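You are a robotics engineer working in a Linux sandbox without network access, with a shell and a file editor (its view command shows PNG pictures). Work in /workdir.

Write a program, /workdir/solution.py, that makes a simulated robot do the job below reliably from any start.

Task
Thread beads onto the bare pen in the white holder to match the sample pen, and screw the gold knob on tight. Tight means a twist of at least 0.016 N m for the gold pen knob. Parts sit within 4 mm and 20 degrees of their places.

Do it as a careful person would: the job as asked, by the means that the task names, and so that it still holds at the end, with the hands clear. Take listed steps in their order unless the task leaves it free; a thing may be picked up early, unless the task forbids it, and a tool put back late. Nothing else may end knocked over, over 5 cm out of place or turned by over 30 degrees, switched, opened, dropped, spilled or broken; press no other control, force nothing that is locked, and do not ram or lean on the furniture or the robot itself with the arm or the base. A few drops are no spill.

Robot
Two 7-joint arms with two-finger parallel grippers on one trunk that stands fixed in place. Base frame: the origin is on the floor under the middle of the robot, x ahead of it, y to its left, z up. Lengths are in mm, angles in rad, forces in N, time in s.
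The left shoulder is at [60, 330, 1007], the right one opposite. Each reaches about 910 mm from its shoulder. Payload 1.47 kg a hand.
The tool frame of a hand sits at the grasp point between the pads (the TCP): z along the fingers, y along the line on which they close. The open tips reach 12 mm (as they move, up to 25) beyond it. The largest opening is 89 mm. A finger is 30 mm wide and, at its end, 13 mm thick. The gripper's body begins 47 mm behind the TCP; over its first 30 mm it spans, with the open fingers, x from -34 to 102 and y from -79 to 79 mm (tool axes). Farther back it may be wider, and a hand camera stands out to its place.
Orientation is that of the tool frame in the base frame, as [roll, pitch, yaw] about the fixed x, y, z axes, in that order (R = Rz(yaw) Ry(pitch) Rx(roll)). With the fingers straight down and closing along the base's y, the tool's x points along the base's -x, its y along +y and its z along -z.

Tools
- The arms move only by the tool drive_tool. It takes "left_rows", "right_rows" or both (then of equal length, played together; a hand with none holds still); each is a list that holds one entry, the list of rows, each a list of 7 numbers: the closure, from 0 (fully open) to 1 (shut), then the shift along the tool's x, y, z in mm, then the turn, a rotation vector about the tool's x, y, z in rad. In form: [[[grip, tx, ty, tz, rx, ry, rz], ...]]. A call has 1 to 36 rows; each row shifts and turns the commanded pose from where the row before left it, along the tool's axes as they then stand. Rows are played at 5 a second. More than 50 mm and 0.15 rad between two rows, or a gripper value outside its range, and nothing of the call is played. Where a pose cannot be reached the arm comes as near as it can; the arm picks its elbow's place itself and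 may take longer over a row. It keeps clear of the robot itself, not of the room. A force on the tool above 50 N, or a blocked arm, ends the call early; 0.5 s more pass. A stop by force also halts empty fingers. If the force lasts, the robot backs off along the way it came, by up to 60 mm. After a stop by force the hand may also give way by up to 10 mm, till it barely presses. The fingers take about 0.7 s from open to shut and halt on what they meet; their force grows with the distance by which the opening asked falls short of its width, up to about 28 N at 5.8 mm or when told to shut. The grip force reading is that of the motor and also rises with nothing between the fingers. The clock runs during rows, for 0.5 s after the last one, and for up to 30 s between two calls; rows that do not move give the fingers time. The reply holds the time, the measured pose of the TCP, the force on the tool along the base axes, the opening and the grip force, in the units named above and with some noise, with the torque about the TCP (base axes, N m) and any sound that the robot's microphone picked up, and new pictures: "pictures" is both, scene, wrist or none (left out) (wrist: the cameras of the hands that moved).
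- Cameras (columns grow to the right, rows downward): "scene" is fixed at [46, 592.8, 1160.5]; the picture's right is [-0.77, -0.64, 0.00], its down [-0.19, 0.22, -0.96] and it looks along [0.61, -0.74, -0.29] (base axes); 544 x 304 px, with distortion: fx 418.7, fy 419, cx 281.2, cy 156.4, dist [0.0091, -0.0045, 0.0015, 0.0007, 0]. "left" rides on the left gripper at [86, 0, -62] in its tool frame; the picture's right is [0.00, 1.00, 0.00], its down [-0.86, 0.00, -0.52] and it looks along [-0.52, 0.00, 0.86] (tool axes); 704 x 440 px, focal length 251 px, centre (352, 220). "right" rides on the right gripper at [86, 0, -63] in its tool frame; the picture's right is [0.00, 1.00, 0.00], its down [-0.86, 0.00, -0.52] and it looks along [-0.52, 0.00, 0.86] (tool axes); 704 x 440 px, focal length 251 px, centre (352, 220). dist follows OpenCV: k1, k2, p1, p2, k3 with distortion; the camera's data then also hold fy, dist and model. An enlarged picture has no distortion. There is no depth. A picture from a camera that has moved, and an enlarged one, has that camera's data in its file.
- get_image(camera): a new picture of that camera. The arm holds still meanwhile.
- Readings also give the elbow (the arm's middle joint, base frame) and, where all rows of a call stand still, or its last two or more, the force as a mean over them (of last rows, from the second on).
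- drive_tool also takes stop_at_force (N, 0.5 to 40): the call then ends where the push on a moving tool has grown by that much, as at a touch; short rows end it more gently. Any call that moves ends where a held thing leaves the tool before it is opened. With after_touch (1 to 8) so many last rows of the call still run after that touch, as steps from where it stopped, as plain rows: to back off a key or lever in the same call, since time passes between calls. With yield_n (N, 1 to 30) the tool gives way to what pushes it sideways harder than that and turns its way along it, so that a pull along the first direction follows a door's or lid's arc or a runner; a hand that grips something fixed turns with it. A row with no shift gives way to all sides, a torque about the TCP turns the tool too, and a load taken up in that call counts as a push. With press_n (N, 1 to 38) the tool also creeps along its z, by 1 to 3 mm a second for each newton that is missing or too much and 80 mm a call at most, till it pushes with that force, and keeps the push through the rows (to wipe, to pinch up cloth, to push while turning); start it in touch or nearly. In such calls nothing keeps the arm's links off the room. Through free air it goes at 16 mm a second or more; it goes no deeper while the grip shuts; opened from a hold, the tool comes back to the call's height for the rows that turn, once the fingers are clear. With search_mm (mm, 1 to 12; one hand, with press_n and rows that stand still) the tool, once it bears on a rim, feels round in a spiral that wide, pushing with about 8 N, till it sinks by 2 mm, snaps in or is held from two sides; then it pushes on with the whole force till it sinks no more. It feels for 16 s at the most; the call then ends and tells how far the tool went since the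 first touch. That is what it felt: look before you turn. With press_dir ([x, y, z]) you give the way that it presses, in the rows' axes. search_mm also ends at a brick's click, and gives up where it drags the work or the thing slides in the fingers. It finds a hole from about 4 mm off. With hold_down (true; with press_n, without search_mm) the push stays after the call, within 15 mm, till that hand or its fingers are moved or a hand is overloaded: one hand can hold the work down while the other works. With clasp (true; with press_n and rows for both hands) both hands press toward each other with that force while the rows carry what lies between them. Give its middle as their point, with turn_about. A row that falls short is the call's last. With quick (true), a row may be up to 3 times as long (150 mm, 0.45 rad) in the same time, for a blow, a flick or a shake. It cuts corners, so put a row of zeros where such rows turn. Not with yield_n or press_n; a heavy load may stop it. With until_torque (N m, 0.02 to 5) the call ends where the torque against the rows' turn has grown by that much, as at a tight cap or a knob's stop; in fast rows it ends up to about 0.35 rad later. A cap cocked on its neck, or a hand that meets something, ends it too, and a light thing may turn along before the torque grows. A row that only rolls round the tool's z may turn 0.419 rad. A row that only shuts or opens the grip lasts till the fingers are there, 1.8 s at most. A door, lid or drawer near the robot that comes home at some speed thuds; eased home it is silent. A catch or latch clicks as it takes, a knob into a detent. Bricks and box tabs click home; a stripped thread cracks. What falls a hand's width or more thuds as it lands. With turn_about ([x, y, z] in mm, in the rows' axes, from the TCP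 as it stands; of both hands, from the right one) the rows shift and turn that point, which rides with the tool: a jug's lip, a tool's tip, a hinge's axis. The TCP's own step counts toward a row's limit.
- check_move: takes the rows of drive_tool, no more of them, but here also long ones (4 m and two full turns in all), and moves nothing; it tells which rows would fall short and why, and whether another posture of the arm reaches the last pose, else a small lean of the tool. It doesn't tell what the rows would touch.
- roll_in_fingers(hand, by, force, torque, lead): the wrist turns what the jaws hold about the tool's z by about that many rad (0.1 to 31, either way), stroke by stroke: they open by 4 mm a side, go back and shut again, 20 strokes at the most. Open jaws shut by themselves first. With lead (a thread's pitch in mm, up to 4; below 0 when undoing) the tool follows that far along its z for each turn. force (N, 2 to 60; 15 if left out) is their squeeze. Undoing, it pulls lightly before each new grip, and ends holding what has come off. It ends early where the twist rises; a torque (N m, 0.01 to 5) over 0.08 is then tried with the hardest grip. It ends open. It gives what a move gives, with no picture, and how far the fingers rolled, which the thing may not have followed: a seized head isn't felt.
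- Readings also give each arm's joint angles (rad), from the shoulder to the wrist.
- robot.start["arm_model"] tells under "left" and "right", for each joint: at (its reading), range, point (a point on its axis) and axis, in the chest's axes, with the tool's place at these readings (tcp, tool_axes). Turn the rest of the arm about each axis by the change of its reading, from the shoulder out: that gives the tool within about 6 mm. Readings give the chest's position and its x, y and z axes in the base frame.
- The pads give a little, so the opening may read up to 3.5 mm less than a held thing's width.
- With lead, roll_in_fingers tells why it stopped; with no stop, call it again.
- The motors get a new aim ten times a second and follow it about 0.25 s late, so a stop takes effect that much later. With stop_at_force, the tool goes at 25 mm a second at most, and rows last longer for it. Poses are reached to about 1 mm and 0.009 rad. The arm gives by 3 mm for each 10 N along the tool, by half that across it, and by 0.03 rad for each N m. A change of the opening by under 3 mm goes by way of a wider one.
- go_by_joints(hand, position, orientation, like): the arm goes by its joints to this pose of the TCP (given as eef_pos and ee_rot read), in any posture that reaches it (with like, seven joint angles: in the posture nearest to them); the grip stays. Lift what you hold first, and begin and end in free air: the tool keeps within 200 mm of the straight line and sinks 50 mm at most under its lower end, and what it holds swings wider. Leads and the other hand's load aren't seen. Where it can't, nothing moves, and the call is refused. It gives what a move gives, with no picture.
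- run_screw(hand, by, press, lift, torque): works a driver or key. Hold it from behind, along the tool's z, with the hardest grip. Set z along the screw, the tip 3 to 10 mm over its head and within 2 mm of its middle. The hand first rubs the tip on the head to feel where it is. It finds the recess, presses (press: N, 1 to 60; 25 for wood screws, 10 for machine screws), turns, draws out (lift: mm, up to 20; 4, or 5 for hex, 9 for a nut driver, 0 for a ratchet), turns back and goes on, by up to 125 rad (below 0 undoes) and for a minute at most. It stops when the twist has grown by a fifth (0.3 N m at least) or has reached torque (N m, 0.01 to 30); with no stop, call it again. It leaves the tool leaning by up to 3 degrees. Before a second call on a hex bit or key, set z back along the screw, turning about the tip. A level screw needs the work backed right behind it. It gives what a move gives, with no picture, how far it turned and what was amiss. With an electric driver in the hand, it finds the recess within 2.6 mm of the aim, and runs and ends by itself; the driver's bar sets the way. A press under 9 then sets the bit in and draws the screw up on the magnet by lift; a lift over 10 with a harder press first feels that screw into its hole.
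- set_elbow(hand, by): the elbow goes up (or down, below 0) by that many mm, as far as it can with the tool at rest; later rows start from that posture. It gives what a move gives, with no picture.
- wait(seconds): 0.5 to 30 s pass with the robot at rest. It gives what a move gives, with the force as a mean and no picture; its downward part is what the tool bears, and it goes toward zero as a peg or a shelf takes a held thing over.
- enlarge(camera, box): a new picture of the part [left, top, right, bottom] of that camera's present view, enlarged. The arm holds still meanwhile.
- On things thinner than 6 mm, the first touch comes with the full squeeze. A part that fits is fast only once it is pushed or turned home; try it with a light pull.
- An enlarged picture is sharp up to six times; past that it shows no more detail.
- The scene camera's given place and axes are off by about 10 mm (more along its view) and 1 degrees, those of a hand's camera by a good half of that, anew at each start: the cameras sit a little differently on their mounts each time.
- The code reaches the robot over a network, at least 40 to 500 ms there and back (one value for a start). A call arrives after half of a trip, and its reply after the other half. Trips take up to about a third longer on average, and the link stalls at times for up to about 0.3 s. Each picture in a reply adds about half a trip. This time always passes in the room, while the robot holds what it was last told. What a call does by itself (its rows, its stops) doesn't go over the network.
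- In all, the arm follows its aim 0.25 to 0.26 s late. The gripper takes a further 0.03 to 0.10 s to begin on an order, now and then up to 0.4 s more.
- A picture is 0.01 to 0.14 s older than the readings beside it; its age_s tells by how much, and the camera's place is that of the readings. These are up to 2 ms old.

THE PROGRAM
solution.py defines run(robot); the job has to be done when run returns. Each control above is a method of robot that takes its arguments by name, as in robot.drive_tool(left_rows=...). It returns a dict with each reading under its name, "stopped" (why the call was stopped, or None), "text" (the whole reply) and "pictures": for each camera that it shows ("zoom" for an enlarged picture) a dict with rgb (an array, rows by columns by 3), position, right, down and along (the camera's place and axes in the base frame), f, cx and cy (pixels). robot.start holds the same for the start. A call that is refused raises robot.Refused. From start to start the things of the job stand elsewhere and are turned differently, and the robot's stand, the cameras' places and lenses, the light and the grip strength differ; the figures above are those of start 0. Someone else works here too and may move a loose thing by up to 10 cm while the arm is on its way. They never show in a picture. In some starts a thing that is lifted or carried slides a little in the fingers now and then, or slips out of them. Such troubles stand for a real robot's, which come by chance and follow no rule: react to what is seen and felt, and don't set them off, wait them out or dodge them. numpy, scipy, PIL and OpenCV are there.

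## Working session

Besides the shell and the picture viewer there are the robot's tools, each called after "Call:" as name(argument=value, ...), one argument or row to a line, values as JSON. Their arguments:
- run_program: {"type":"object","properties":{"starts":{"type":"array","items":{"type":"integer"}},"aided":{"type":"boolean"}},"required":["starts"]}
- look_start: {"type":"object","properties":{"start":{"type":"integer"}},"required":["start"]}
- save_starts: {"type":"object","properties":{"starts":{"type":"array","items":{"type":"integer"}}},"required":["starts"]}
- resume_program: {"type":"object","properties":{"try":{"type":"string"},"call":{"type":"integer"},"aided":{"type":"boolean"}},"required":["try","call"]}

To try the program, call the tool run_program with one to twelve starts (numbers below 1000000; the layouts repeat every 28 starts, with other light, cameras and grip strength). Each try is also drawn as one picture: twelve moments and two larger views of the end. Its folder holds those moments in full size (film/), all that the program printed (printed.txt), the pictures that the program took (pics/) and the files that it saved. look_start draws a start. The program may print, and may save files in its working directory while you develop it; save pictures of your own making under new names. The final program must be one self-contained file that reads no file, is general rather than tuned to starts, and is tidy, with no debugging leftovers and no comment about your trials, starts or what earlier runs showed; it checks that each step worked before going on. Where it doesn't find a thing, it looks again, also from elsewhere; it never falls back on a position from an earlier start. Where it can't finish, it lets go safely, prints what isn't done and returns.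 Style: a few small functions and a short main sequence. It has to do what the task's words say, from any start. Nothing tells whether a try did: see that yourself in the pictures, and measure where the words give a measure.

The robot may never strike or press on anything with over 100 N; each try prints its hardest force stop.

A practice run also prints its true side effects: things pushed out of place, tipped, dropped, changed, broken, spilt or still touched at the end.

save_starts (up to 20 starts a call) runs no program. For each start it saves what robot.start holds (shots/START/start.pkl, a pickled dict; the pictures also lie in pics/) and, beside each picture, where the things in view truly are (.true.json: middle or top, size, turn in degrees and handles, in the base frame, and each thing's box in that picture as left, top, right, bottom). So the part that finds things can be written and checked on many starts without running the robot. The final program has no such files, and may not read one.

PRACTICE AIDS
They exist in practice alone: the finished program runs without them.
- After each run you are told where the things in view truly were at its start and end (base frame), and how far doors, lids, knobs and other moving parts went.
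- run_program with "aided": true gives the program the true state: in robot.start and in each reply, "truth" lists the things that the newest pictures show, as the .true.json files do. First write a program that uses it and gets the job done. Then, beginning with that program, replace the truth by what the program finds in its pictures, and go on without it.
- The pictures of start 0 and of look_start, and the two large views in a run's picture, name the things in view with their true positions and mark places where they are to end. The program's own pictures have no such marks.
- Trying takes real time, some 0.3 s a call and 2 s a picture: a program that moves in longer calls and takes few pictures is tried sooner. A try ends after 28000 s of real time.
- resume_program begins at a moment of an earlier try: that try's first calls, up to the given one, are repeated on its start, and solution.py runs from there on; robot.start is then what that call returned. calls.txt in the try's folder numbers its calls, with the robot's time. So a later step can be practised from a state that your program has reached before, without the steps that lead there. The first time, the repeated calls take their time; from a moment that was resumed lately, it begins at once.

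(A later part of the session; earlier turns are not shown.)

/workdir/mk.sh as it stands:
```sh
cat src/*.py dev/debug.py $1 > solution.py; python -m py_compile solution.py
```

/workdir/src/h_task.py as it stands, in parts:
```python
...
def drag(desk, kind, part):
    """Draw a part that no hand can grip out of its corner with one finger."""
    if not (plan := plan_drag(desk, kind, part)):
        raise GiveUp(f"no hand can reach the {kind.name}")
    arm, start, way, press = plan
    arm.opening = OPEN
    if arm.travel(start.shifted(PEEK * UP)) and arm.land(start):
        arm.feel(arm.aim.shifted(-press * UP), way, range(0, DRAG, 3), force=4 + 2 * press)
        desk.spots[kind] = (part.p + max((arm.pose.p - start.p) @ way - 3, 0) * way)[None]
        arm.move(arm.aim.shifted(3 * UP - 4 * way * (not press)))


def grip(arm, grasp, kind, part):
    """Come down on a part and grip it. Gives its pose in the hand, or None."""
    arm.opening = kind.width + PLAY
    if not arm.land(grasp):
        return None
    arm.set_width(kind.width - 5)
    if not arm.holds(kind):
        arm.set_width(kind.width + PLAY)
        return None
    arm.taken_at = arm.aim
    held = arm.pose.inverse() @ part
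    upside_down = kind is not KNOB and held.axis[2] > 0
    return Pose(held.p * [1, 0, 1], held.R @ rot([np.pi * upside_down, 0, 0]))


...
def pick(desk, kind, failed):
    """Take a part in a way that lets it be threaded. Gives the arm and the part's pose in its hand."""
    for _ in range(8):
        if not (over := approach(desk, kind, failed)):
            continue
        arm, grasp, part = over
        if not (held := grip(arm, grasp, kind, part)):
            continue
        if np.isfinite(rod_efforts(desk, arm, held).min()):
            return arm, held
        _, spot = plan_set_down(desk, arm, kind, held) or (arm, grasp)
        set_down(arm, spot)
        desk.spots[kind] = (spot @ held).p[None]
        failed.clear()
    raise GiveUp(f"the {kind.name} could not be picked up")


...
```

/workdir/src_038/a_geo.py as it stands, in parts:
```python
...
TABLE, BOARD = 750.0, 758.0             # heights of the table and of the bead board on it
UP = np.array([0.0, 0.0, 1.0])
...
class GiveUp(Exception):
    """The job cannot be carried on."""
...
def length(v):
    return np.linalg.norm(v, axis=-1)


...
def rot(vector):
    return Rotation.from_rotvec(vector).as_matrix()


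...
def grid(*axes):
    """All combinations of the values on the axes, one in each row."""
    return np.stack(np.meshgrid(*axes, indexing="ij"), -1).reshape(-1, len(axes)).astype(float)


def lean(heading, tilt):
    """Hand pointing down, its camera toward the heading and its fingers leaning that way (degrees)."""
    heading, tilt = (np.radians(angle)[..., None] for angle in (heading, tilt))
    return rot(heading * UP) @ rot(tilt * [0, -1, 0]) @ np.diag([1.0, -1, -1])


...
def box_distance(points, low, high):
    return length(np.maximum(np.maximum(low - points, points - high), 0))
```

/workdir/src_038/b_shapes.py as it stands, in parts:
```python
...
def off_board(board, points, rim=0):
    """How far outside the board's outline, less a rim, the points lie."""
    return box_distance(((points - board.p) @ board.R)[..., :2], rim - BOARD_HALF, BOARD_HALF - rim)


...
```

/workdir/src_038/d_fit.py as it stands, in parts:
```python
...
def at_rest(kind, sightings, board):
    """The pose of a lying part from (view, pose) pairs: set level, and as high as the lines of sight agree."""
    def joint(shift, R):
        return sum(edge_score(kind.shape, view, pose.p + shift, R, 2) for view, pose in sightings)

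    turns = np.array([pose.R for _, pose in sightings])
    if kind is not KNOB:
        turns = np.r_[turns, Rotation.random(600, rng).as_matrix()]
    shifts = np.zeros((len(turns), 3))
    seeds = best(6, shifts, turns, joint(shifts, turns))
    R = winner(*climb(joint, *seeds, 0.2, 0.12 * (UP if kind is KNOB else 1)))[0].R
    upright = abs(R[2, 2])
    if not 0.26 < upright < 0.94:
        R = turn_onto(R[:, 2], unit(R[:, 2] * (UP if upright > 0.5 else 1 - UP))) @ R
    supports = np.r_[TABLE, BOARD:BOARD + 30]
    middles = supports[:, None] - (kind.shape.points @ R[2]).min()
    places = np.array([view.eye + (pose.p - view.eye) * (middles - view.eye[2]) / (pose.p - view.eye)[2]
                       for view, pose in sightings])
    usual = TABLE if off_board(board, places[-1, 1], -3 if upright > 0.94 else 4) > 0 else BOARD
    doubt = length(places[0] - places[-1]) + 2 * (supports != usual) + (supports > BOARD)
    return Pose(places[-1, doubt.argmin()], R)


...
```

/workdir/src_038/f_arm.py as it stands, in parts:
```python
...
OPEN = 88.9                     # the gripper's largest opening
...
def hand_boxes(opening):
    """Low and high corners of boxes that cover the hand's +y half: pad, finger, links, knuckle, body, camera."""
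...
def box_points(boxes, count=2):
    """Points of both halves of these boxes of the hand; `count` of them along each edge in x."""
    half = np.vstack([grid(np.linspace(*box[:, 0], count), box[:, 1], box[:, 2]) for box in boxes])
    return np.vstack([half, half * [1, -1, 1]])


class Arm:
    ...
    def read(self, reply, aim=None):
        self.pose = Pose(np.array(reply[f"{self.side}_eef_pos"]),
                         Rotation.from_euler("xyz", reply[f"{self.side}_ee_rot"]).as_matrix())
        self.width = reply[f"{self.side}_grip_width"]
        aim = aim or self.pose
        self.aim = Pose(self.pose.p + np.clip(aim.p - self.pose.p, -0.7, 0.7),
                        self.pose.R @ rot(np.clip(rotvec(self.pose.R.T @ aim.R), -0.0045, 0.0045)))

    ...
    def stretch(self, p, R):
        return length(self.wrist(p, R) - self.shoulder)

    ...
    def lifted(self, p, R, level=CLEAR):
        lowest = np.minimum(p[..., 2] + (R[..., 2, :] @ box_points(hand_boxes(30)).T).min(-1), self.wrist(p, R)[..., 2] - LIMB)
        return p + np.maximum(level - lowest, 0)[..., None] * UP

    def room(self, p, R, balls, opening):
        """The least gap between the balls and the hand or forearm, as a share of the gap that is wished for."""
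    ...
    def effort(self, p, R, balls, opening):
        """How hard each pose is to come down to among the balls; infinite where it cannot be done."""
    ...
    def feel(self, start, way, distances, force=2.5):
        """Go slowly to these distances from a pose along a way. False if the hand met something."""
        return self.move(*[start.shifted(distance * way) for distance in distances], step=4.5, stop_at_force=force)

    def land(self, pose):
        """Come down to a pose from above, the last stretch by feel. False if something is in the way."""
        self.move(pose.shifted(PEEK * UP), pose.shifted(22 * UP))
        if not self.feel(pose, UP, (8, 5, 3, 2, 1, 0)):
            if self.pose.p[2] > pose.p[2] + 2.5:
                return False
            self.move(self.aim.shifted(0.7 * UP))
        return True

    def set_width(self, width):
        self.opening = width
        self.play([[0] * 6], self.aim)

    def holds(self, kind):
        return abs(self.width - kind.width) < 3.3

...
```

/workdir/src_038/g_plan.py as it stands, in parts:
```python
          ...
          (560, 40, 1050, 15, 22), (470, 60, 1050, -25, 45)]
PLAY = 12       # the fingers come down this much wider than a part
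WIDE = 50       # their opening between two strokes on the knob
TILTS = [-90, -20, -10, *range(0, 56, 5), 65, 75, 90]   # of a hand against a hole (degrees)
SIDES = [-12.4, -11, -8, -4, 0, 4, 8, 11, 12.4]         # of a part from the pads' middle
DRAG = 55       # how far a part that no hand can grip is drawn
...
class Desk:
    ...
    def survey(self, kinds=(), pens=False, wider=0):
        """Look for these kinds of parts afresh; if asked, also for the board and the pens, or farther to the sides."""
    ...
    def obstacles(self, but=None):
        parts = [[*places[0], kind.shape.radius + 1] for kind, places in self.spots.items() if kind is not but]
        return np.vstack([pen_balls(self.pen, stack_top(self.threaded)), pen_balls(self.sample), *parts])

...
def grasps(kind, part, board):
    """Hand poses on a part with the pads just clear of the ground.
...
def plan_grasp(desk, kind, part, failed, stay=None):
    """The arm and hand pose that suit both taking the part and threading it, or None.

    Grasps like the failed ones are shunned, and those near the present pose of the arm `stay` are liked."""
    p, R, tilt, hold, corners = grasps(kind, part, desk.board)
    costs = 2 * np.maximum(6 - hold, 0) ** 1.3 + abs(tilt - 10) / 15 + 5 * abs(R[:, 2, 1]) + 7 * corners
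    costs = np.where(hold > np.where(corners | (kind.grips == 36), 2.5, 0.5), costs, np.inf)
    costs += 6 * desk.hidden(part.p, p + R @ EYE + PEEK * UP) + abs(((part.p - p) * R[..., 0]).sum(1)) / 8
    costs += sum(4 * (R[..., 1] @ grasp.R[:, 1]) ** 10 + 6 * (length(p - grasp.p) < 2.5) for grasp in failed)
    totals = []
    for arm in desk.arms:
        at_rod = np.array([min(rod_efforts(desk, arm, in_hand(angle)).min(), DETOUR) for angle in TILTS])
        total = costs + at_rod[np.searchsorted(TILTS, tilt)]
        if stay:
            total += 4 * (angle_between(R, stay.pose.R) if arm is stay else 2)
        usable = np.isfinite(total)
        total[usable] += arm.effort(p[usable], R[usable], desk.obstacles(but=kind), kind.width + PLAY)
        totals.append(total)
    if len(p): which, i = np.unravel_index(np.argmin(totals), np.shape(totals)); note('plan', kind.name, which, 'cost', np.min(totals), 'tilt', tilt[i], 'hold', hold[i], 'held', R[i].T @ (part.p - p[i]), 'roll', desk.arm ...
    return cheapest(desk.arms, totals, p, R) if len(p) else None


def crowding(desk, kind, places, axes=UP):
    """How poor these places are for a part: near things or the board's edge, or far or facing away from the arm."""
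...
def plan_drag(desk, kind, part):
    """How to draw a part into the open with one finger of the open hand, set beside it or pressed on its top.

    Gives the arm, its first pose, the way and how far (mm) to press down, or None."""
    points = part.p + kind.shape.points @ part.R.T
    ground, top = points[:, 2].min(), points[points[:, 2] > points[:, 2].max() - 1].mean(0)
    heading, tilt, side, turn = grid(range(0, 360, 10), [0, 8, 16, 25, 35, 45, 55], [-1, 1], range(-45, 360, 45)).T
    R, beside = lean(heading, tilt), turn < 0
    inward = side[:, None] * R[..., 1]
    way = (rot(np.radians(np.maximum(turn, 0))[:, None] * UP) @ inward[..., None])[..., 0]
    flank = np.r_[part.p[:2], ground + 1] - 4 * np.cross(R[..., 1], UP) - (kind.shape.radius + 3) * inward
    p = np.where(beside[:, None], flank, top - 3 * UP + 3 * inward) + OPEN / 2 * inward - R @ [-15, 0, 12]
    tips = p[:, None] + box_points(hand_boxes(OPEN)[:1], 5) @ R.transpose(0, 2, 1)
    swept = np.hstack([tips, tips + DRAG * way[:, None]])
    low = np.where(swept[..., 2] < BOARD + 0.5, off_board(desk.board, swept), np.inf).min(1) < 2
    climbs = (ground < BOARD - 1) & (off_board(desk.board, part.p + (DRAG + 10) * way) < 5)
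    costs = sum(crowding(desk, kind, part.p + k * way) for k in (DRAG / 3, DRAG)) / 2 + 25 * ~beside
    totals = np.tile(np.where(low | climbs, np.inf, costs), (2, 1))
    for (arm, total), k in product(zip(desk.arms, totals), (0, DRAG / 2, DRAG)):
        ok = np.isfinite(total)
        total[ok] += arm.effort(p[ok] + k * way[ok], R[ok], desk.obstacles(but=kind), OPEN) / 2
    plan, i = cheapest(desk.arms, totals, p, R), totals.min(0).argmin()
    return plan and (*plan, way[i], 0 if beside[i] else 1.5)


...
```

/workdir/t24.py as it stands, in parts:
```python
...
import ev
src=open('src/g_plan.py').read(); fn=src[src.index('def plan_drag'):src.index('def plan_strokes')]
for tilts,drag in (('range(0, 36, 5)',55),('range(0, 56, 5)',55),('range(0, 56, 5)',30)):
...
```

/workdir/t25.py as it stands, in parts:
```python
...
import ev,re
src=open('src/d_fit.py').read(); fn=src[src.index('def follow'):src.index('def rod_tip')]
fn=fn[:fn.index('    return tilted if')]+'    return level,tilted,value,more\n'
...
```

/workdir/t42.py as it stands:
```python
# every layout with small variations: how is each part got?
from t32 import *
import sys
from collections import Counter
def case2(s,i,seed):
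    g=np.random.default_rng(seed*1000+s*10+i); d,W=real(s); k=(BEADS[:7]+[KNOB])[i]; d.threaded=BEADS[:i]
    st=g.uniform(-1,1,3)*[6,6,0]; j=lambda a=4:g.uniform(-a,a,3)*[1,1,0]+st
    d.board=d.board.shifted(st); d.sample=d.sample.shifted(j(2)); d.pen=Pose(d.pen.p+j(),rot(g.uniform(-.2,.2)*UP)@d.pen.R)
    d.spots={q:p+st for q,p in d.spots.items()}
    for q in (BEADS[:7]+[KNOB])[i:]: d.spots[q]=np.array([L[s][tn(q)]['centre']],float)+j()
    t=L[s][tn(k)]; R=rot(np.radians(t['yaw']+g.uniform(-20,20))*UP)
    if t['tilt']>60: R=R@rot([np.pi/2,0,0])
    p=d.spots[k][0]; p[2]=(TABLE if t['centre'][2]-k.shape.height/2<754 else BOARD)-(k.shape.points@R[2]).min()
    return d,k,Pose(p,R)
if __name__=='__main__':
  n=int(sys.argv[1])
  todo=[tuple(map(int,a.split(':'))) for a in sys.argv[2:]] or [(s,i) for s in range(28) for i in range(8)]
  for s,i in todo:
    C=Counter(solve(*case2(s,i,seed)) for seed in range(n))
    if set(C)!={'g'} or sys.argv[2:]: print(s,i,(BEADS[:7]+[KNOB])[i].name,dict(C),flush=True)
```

```bash
cd /workdir && cat > t43.py <<'EOF'
# which extra side-drag options exist?
from t42 import *
def side_opts(desk,kind,part,hs,ts,offs,openings,skews=(0,),drag=DRAG):
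    points = part.p + kind.shape.points @ part.R.T
    ground = points[:, 2].min(); best=(np.inf,)
    for op in openings:
        heading, tilt, side, off, skew = grid(hs, ts, [-1, 1], offs, skews).T
        R = lean(heading, tilt); inward = side[:, None] * R[..., 1]; way=(rot(np.radians(skew)[:,None]*UP)@inward[...,None])[...,0]
        flank = np.r_[part.p[:2], ground + 1] - off[:,None] * np.cross(R[..., 1], UP) - (kind.shape.radius + 3) * inward
        p = flank + op / 2 * inward - R @ [-15, 0, hand_boxes(op)[0,1,2]]
        tips = p[:, None] + box_points(hand_boxes(op)[:1], 5) @ R.transpose(0, 2, 1)
        swept = np.hstack([tips, tips + drag * way[:, None]])
        low = np.where(swept[..., 2] < BOARD + 0.5, off_board(desk.board, swept), np.inf).min(1) < 2
        climbs = (ground < BOARD - 1) & (off_board(desk.board, part.p + (drag + 10) * way) < 5)
        costs = sum(crowding(desk, kind, part.p + k * way) for k in (drag / 3, drag)) / 2
        totals = np.tile(np.where(low | climbs, np.inf, costs), (2, 1))
        for (arm, total), k in product(zip(desk.arms, totals), (0, drag / 2, drag)):
            ok = np.isfinite(total)
            total[ok] += arm.effort(p[ok] + k * way[ok], R[ok], desk.obstacles(but=kind), op) / 2
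        a,i=np.unravel_index(totals.argmin(),totals.shape)
        best=min(best,(totals.min().round(),int(np.isfinite(totals).sum()),int(a),heading[i],tilt[i],side[i],off[i],op))
    return best
if __name__=='__main__':
  for s in (2,4,14,20):
    for seed in range(10):
        d,k,part=case2(s,4,seed)
        if plan_grasp(d,k,part,[]): continue
        T=[0,8,16,25,35,45,55]
        print(s,seed,(part.p-d.pen.p)[:2].round(),*[[float(x) for x in side_opts(d,k,part,*a)] for a in [(range(0,360,10),T,[4],[OPEN]),(range(0,360,5),range(0,56,5),[4],[OPEN]),(range(0,360,10),T,[0,4,8],[OPEN])]],flush=True)
EOF
time python t43.py
```

```text
2 3 [60. 27.] [47.0, 1.0, 0.0, 300.0, 45.0, -1.0, 4.0, 88.9] [39.0, 7.0, 0.0, 355.0, 30.0, -1.0, 4.0, 88.9] [47.0, 2.0, 0.0, 300.0, 45.0, -1.0, 4.0, 88.9]
4 1 [55.  8.] [inf] [45.0, 2.0, 0.0, 330.0, 20.0, -1.0, 4.0, 88.9] [42.0, 1.0, 0.0, 330.0, 25.0, -1.0, 8.0, 88.9]
4 2 [55. 11.] [inf] [45.0, 3.0, 0.0, 335.0, 20.0, -1.0, 4.0, 88.9] [46.0, 1.0, 0.0, 330.0, 25.0, -1.0, 8.0, 88.9]
4 3 [60. 10.] [48.0, 1.0, 0.0, 330.0, 25.0, -1.0, 4.0, 88.9] [44.0, 3.0, 0.0, 335.0, 25.0, -1.0, 4.0, 88.9] [46.0, 2.0, 0.0, 330.0, 25.0, -1.0, 8.0, 88.9]
4 4 [59. 10.] [46.0, 1.0, 0.0, 330.0, 25.0, -1.0, 4.0, 88.9] [42.0, 4.0, 0.0, 335.0, 25.0, -1.0, 4.0, 88.9] [43.0, 2.0, 0.0, 330.0, 25.0, -1.0, 8.0, 88.9]
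4 5 [60.  7.] [43.0, 1.0, 0.0, 330.0, 25.0, -1.0, 4.0, 88.9] [43.0, 5.0, 0.0, 335.0, 25.0, -1.0, 4.0, 88.9] [42.0, 3.0, 0.0, 330.0, 25.0, -1.0, 8.0, 88.9]
4 6 [57.  5.] [48.0, 1.0, 0.0, 330.0, 25.0, -1.0, 4.0, 88.9] [48.0, 2.0, 0.0, 330.0, 25.0, -1.0, 4.0, 88.9] [46.0, 2.0, 0.0, 330.0, 25.0, -1.0, 8.0, 88.9]
4 7 [60. 12.] [44.0, 2.0, 0.0, 340.0, 25.0, -1.0, 4.0, 88.9] [43.0, 5.0, 0.0, 335.0, 25.0, -1.0, 4.0, 88.9] [44.0, 6.0, 0.0, 340.0, 25.0, -1.0, 4.0, 88.9]
4 8 [58.  9.] [49.0, 1.0, 0.0, 330.0, 25.0, -1.0, 4.0, 88.9] [44.0, 3.0, 0.0, 335.0, 25.0, -1.0, 4.0, 88.9] [45.0, 2.0, 0.0, 330.0, 25.0, -1.0, 8.0, 88.9]
4 9 [57.  5.] [45.0, 1.0, 0.0, 330.0, 25.0, -1.0, 4.0, 88.9] [45.0, 2.0, 0.0, 330.0, 25.0, -1.0, 4.0, 88.9] [44.0, 2.0, 0.0, 330.0, 25.0, -1.0, 8.0, 88.9]
14 0 [ 56. -12.] [33.0, 5.0, 0.0, 340.0, 8.0, -1.0, 4.0, 88.9] [33.0, 13.0, 0.0, 345.0, 10.0, -1.0, 4.0, 88.9] [33.0, 12.0, 0.0, 340.0, 8.0, -1.0, 4.0, 88.9]
14 1 [ 59. -13.] [32.0, 4.0, 0.0, 340.0, 8.0, -1.0, 4.0, 88.9] [30.0, 14.0, 0.0, 345.0, 10.0, -1.0, 4.0, 88.9] [32.0, 11.0, 0.0, 340.0, 8.0, -1.0, 4.0, 88.9]
14 3 [59. -7.] [27.0, 8.0, 0.0, 350.0, 8.0, -1.0, 4.0, 88.9] [28.0, 26.0, 0.0, 350.0, 10.0, -1.0, 4.0, 88.9] [27.0, 25.0, 0.0, 350.0, 8.0, -1.0, 4.0, 88.9]
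20 5 [64. 33.] [inf] [inf] [inf]
20 7 [61. 26.] [inf] [inf] [inf]
20 8 [61. 29.] [inf] [inf] [inf]
real	0m18.887s
user	0m16.210s
sys	0m2.590s
```

```bash
cd /workdir && grep -H "plan red" runs/0[23]*start20/debug.txt runs/0[23]*start{48,76,104,132}/debug.txt runs/0[23]*start{2,58,114,142}/debug.txt 2>/dev/null | cut -c1-170; cat > t44.py <<'EOF'
from t43 import *
print(L[20]['red barrel bead']['centre'],L[20]['bare pen stand']['centre'],L[20]['bare pen stand']['yaw'],L[20]['cream bead board']['centre'])
G=plan_grasp.__globals__
for seed in range(10):
    d,k,part=case2(20,4,seed); arm=d.arms[0]
    p,R,tilt,hold,corners=grasps(k,part,d.board); ok=hold>2.5; p,R,tilt=p[ok],R[ok],tilt[ok]
    st=np.array([arm.stretch(p,R),arm.stretch(arm.lifted(p,R),R)]); room=arm.room(p,R,d.obstacles(but=k),k.width+PLAY)
    m=room>0.25; i=np.argmin(np.where(m,st.max(0),1e9)); j=np.argmax(np.where(st.max(0)<638,room,-9))
    print(seed,part.p.round(),(part.p-d.pen.p)[:2].round(),'least stretch with room',st[:,i].round(),tilt[i],np.angle(R[i,:,1]@[1j,-1,0],deg=True).round(),room[i].round(2),'| best room within reach',room[j].round(2),tilt[j])
EOF
python t44.py
```

```text
runs/027_start20/debug.txt:[170 269s] plan red barrel bead 0 cost 20.35 tilt 45.00 hold 3.88 held [-11.    -0.    21.12] roll -0.75
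runs/027_start20/debug.txt:[175 276s] plan red barrel bead 0 cost 20.63 tilt 45.00 hold 3.88 held [-11.     0.    21.12] roll -0.78
runs/031_start58/debug.txt:[173 294s] plan red barrel bead 0 cost 11.79 tilt 35.00 hold 4.00 held [-11.     0.    20.99] roll -0.71
runs/031_start58/debug.txt:[178 303s] plan red barrel bead 0 cost 12.55 tilt 35.00 hold 4.00 held [-11.    -0.    20.99] roll -0.72
runs/034_start114/debug.txt:[197 318s] plan red barrel bead 0 cost 9.04 tilt 40.00 hold 3.92 held [-11.     0.    21.08] roll -0.69
runs/034_start114/debug.txt:[202 326s] plan red barrel bead 0 cost 9.15 tilt 40.00 hold 3.92 held [-11.     0.    21.08] roll -0.66
runs/039_start142/debug.txt:[173 333s] plan red barrel bead 0 cost 10.18 tilt 40.00 hold 3.92 held [-11.    -0.    21.08] roll -0.75
runs/039_start142/debug.txt:[178 342s] plan red barrel bead 0 cost 10.83 tilt 35.00 hold 4.00 held [-11.    -0.    20.99] roll -0.72
[791.0, -62.0, 764.0] [726.0, -91.0, 844.0] -87.0 [725.0, -71.0, 754.0]
0 [791. -62. 764.] [68. 27.] least stretch with room [612. 611.] 50.0 -58.0 0.41 | best room within reach 0.66 90.0
1 [796. -66. 764.] [71. 26.] least stretch with room [611. 608.] 50.0 -52.0 0.42 | best room within reach 0.69 45.0
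2 [793. -60. 764.] [65. 26.] least stretch with room [617. 616.] 50.0 -60.0 0.41 | best room within reach 0.71 50.0
3 [791. -63. 764.] [66. 28.] least stretch with room [612. 607.] 55.0 -62.0 0.25 | best room within reach 0.82 55.0
4 [786. -61. 764.] [69. 31.] least stretch with room [598. 594.] 50.0 -50.0 0.28 | best room within reach 0.94 90.0
5 [794. -63. 764.] [64. 33.] least stretch with room [636. 645.] 40.0 -59.0 0.47 | best room within reach 0.22 40.0
6 [796. -57. 764.] [68. 33.] least stretch with room [606. 603.] 50.0 -50.0 0.3 | best room within reach 0.88 55.0
7 [790. -60. 764.] [61. 26.] least stretch with room [738. 767.] 5.0 -6.0 0.28 | best room within reach -0.03 90.0
8 [788. -58. 764.] [61. 29.] least stretch with room [645. 659.] 35.0 -62.0 0.26 | best room within reach -0.02 40.0
9 [788. -66. 764.] [66. 28.] least stretch with room [609. 608.] 50.0 -57.0 0.41 | best room within reach 0.61 90.0
```

```bash
cd /workdir && cat > t45.py <<'EOF'
from t43 import *
names='pad finger links knuckle body1 body2 back camera'.split()
for s,seeds in((20,(5,7,8)),(4,(1,2,3,4)),(14,(0,1)),(2,(3,))):
  for seed in seeds:
    d,k,part=case2(s,4,seed); arm=d.arms[0]
    p,R,tilt,hold,corners=grasps(k,part,d.board); ok=hold>2.5; p,R,tilt=p[ok],R[ok],tilt[ok]
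    st=np.array([arm.stretch(p,R),arm.stretch(arm.lifted(p,R),R)]); balls=d.obstacles(but=k); room=arm.room(p,R,balls,k.width+PLAY)
    for j in np.argsort(-np.where(st.max(0)<638,room,-9))[:1]:
        local=(balls[:,:3]-p[j])@R[j]; local[:,1]=abs(local[:,1])
        gaps=np.array([box_distance(local,*b)-balls[:,3] for b in hand_boxes(k.width+PLAY)])
        print(s,seed,(part.p-d.pen.p)[:2].round(),'st',st[:,j].round(),'tilt',tilt[j],'head',np.angle(R[j,:,1]@[1j,-1,0],deg=True).round(),'room',room[j].round(2),[(names[b],float(gaps[b].min().round(1)),(balls[gaps[b].argmin()]-np.r_[d.pen.p,0]).round().tolist()) for b in range(8) if gaps[b].min()<6])
EOF
python t45.py
```

```text
20 5 [64. 33.] st [624. 631.] tilt 40.0 head -49.0 room 0.22 [('pad', 2.5, [33.0, 29.0, 19.0, 4.0]), ('finger', 1.9, [33.0, 22.0, 19.0, 4.0]), ('links', 2.2, [0.0, 0.0, 30.0, 24.0]), ('knuckle', 2.9, [0.0, 0.0, 68.0, 7.0])]
20 7 [61. 26.] st [623. 628.] tilt 90.0 head -60.0 room -0.03 [('pad', 0.3, [32.0, 30.0, 19.0, 4.0]), ('finger', -0.1, [32.0, 17.0, 19.0, 4.0]), ('links', 1.1, [1.0, 26.0, 33.0, 7.0])]
20 8 [61. 29.] st [620. 628.] tilt 40.0 head -52.0 room -0.02 [('pad', -0.0, [32.0, 30.0, 19.0, 4.0]), ('finger', 0.7, [32.0, 17.0, 19.0, 4.0]), ('links', -0.2, [0.0, 0.0, 30.0, 24.0]), ('knuckle', 5.8, [0.0, 0.0, 68.0, 7.0]), ('body1', 4.8, [0.0, 0.0, 92.0, 12.0])]
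4 1 [55.  8.] st [576. 598.] tilt 90.0 head -70.0 room -1.0 [('pad', -1.8, [32.0, 11.0, 19.0, 4.0]), ('finger', -4.0, [31.0, -1.0, 19.0, 4.0]), ('links', -9.6, [0.0, 0.0, 30.0, 24.0]), ('knuckle', -1.6, [0.0, 0.0, 68.0, 7.0]), ('body1', -7.4, [0.0, 0.0, 92.0, 12.0]), ('body2', -7.3, [0.0, 0.0, 127.0, 12.0])]
4 2 [55. 11.] st [553. 562.] tilt 90.0 head -70.0 room -1.0 [('pad', -2.2, [29.0, 21.0, 19.0, 4.0]), ('finger', -4.0, [30.0, 9.0, 19.0, 4.0]), ('links', -6.1, [0.0, 0.0, 30.0, 24.0]), ('body1', 4.5, [0.0, 0.0, 92.0, 12.0])]
4 3 [60. 10.] st [607. 630.] tilt 90.0 head -80.0 room -0.13 [('pad', 4.8, [30.0, 19.0, 19.0, 4.0]), ('finger', -0.5, [31.0, 7.0, 19.0, 4.0]), ('links', -1.0, [0.0, 0.0, 30.0, 24.0]), ('body1', -0.4, [0.0, 0.0, 92.0, 12.0]), ('body2', 4.9, [0.0, 0.0, 127.0, 12.0])]
4 4 [59. 10.] st [606. 632.] tilt 25.0 head -77.0 room -0.39 [('pad', 3.8, [31.0, 13.0, 19.0, 4.0]), ('finger', -1.4, [31.0, 7.0, 19.0, 4.0]), ('links', -3.9, [0.0, 0.0, 30.0, 24.0]), ('knuckle', -0.8, [0.0, 0.0, 74.0, 7.0]), ('body1', -2.3, [0.0, 0.0, 92.0, 12.0]), ('body2', -2.3, [0.0, 0.0, 127.0, 12.0])]
14 0 [ 56. -12.] st [599. 635.] tilt 5.0 head -48.0 room -0.13 [('body2', -1.3, [0.0, 0.0, 127.0, 12.0]), ('back', 3.9, [0.0, 0.0, 106.0, 12.0])]
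14 1 [ 59. -13.] st [601. 636.] tilt 5.0 head -42.0 room 0.12 [('body2', 3.9, [0.0, 0.0, 127.0, 12.0]), ('back', 1.2, [0.0, 0.0, 106.0, 12.0])]
2 3 [60. 27.] st [608. 632.] tilt 25.0 head -70.0 room 0.1 [('pad', 4.6, [31.0, 31.0, 19.0, 4.0]), ('finger', 0.4, [31.0, 19.0, 19.0, 4.0]), ('links', 2.9, [0.0, 0.0, 30.0, 24.0]), ('body1', 3.6, [0.0, 0.0, 92.0, 12.0]), ('body2', 4.7, [0.0, 0.0, 127.0, 12.0])]
```

```bash
cd /workdir && python - <<'EOF'
def sub(f,old,new):
    s=open(f).read(); assert s.count(old)==1,(f,old); open(f,'w').write(s.replace(old,new))
sub('src/d_fit.py','''    doubt = length(places[0] - places[-1]) + 2 * (supports != usual) + (supports > BOARD)
''','''    doubt = length(places[0] - places[-1]) + 2 * (supports != usual) + (supports > BOARD)
    doubt[0] += 50 * (off_board(board, places[-1, 0]) == 0)
''')
sub('src/g_plan.py','''PLAY = 12       # the fingers come down this much wider than a part
''','''PLAY = 12       # the fingers come down this much wider than a part
SNUG = 6        # and this much where room is short
''')
sub('src/g_plan.py','''        total[usable] += arm.effort(p[usable], R[usable], desk.obstacles(but=kind), kind.width + PLAY)
''','''        total[usable] += np.minimum(*[arm.effort(p[usable], R[usable], desk.obstacles(but=kind), kind.width + play)
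                                      + PLAY - play for play in (PLAY, SNUG)])
''')
sub('src/g_plan.py','''grid(range(0, 360, 10), [0, 8, 16, 25, 35, 45, 55], [-1, 1], range(-45, 360, 45)).T''','''grid(range(0, 360, 5), range(0, 56, 5), [-1, 1], range(-45, 360, 45)).T''')
sub('src/f_arm.py','''    def land(self, pose):
        """Come down to a pose from above, the last stretch by feel. False if something is in the way."""''','''    def land(self, pose, short=2.5):
        """Come down to a pose from above, the last stretch by feel. False if it is stopped more than a little short."""''')
sub('src/f_arm.py','''pose.p[2] + 2.5:''','''pose.p[2] + short:''')
sub('src/h_task.py','''    if not (plan := plan_drag(desk, kind, part)):
        raise GiveUp(f"no hand can reach the {kind.name}")
''','''    if not (plan := plan_drag(desk, kind, part)):
        return desk.survey([kind], pens=True)
''')
sub('src/h_task.py','''arm.land(start):''','''arm.land(start, 2.5 + 2 * press):''')
sub('src/h_task.py','''def grip(arm, grasp, kind, part):
    """Come down on a part and grip it. Gives its pose in the hand, or None."""
    arm.opening = kind.width + PLAY
    if not arm.land(grasp):
        return None
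    arm.set_width(kind.width - 5)
    if not arm.holds(kind):
        arm.set_width(kind.width + PLAY)
        return None
''','''def grip(desk, arm, grasp, kind, part):
    """Come down on a part and grip it. Gives its pose in the hand, or None."""
    roomy = arm.room(grasp.p[None], grasp.R[None], desk.obstacles(but=kind), kind.width + PLAY)[0] > 0.45
    arm.opening = opening = kind.width + (PLAY if roomy else SNUG)
    if not arm.land(grasp):
        return None
    arm.set_width(kind.width - 5)
    if not arm.holds(kind):
        arm.set_width(opening)
        return None
''')
sub('src/h_task.py','grip(arm, grasp, kind, part)):','grip(desk, arm, grasp, kind, part)):')
EOF
sh mk.sh; time python t42.py 16 2:4 4:4 14:4 20:4 25:5
```

```text
2 4 red barrel bead {'g': 16}
4 4 red barrel bead {'g': 6, 'sg': 10}
14 4 red barrel bead {'sg': 5, 'g': 11}
20 4 red barrel bead {'g': 16}
25 5 yellow star bead {'sg': 6, 'g': 10}
real	1m7.034s
user	0m53.807s
sys	0m12.849s
```

```bash
cd /workdir && sed -i 's/        arm.set_width(opening)$/        arm.set_width(max(opening, arm.width + SNUG))/' src/h_task.py && grep -n "max(opening" src/h_task.py && sh mk.sh
```

```text
79:        arm.set_width(max(opening, arm.width + SNUG))
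```

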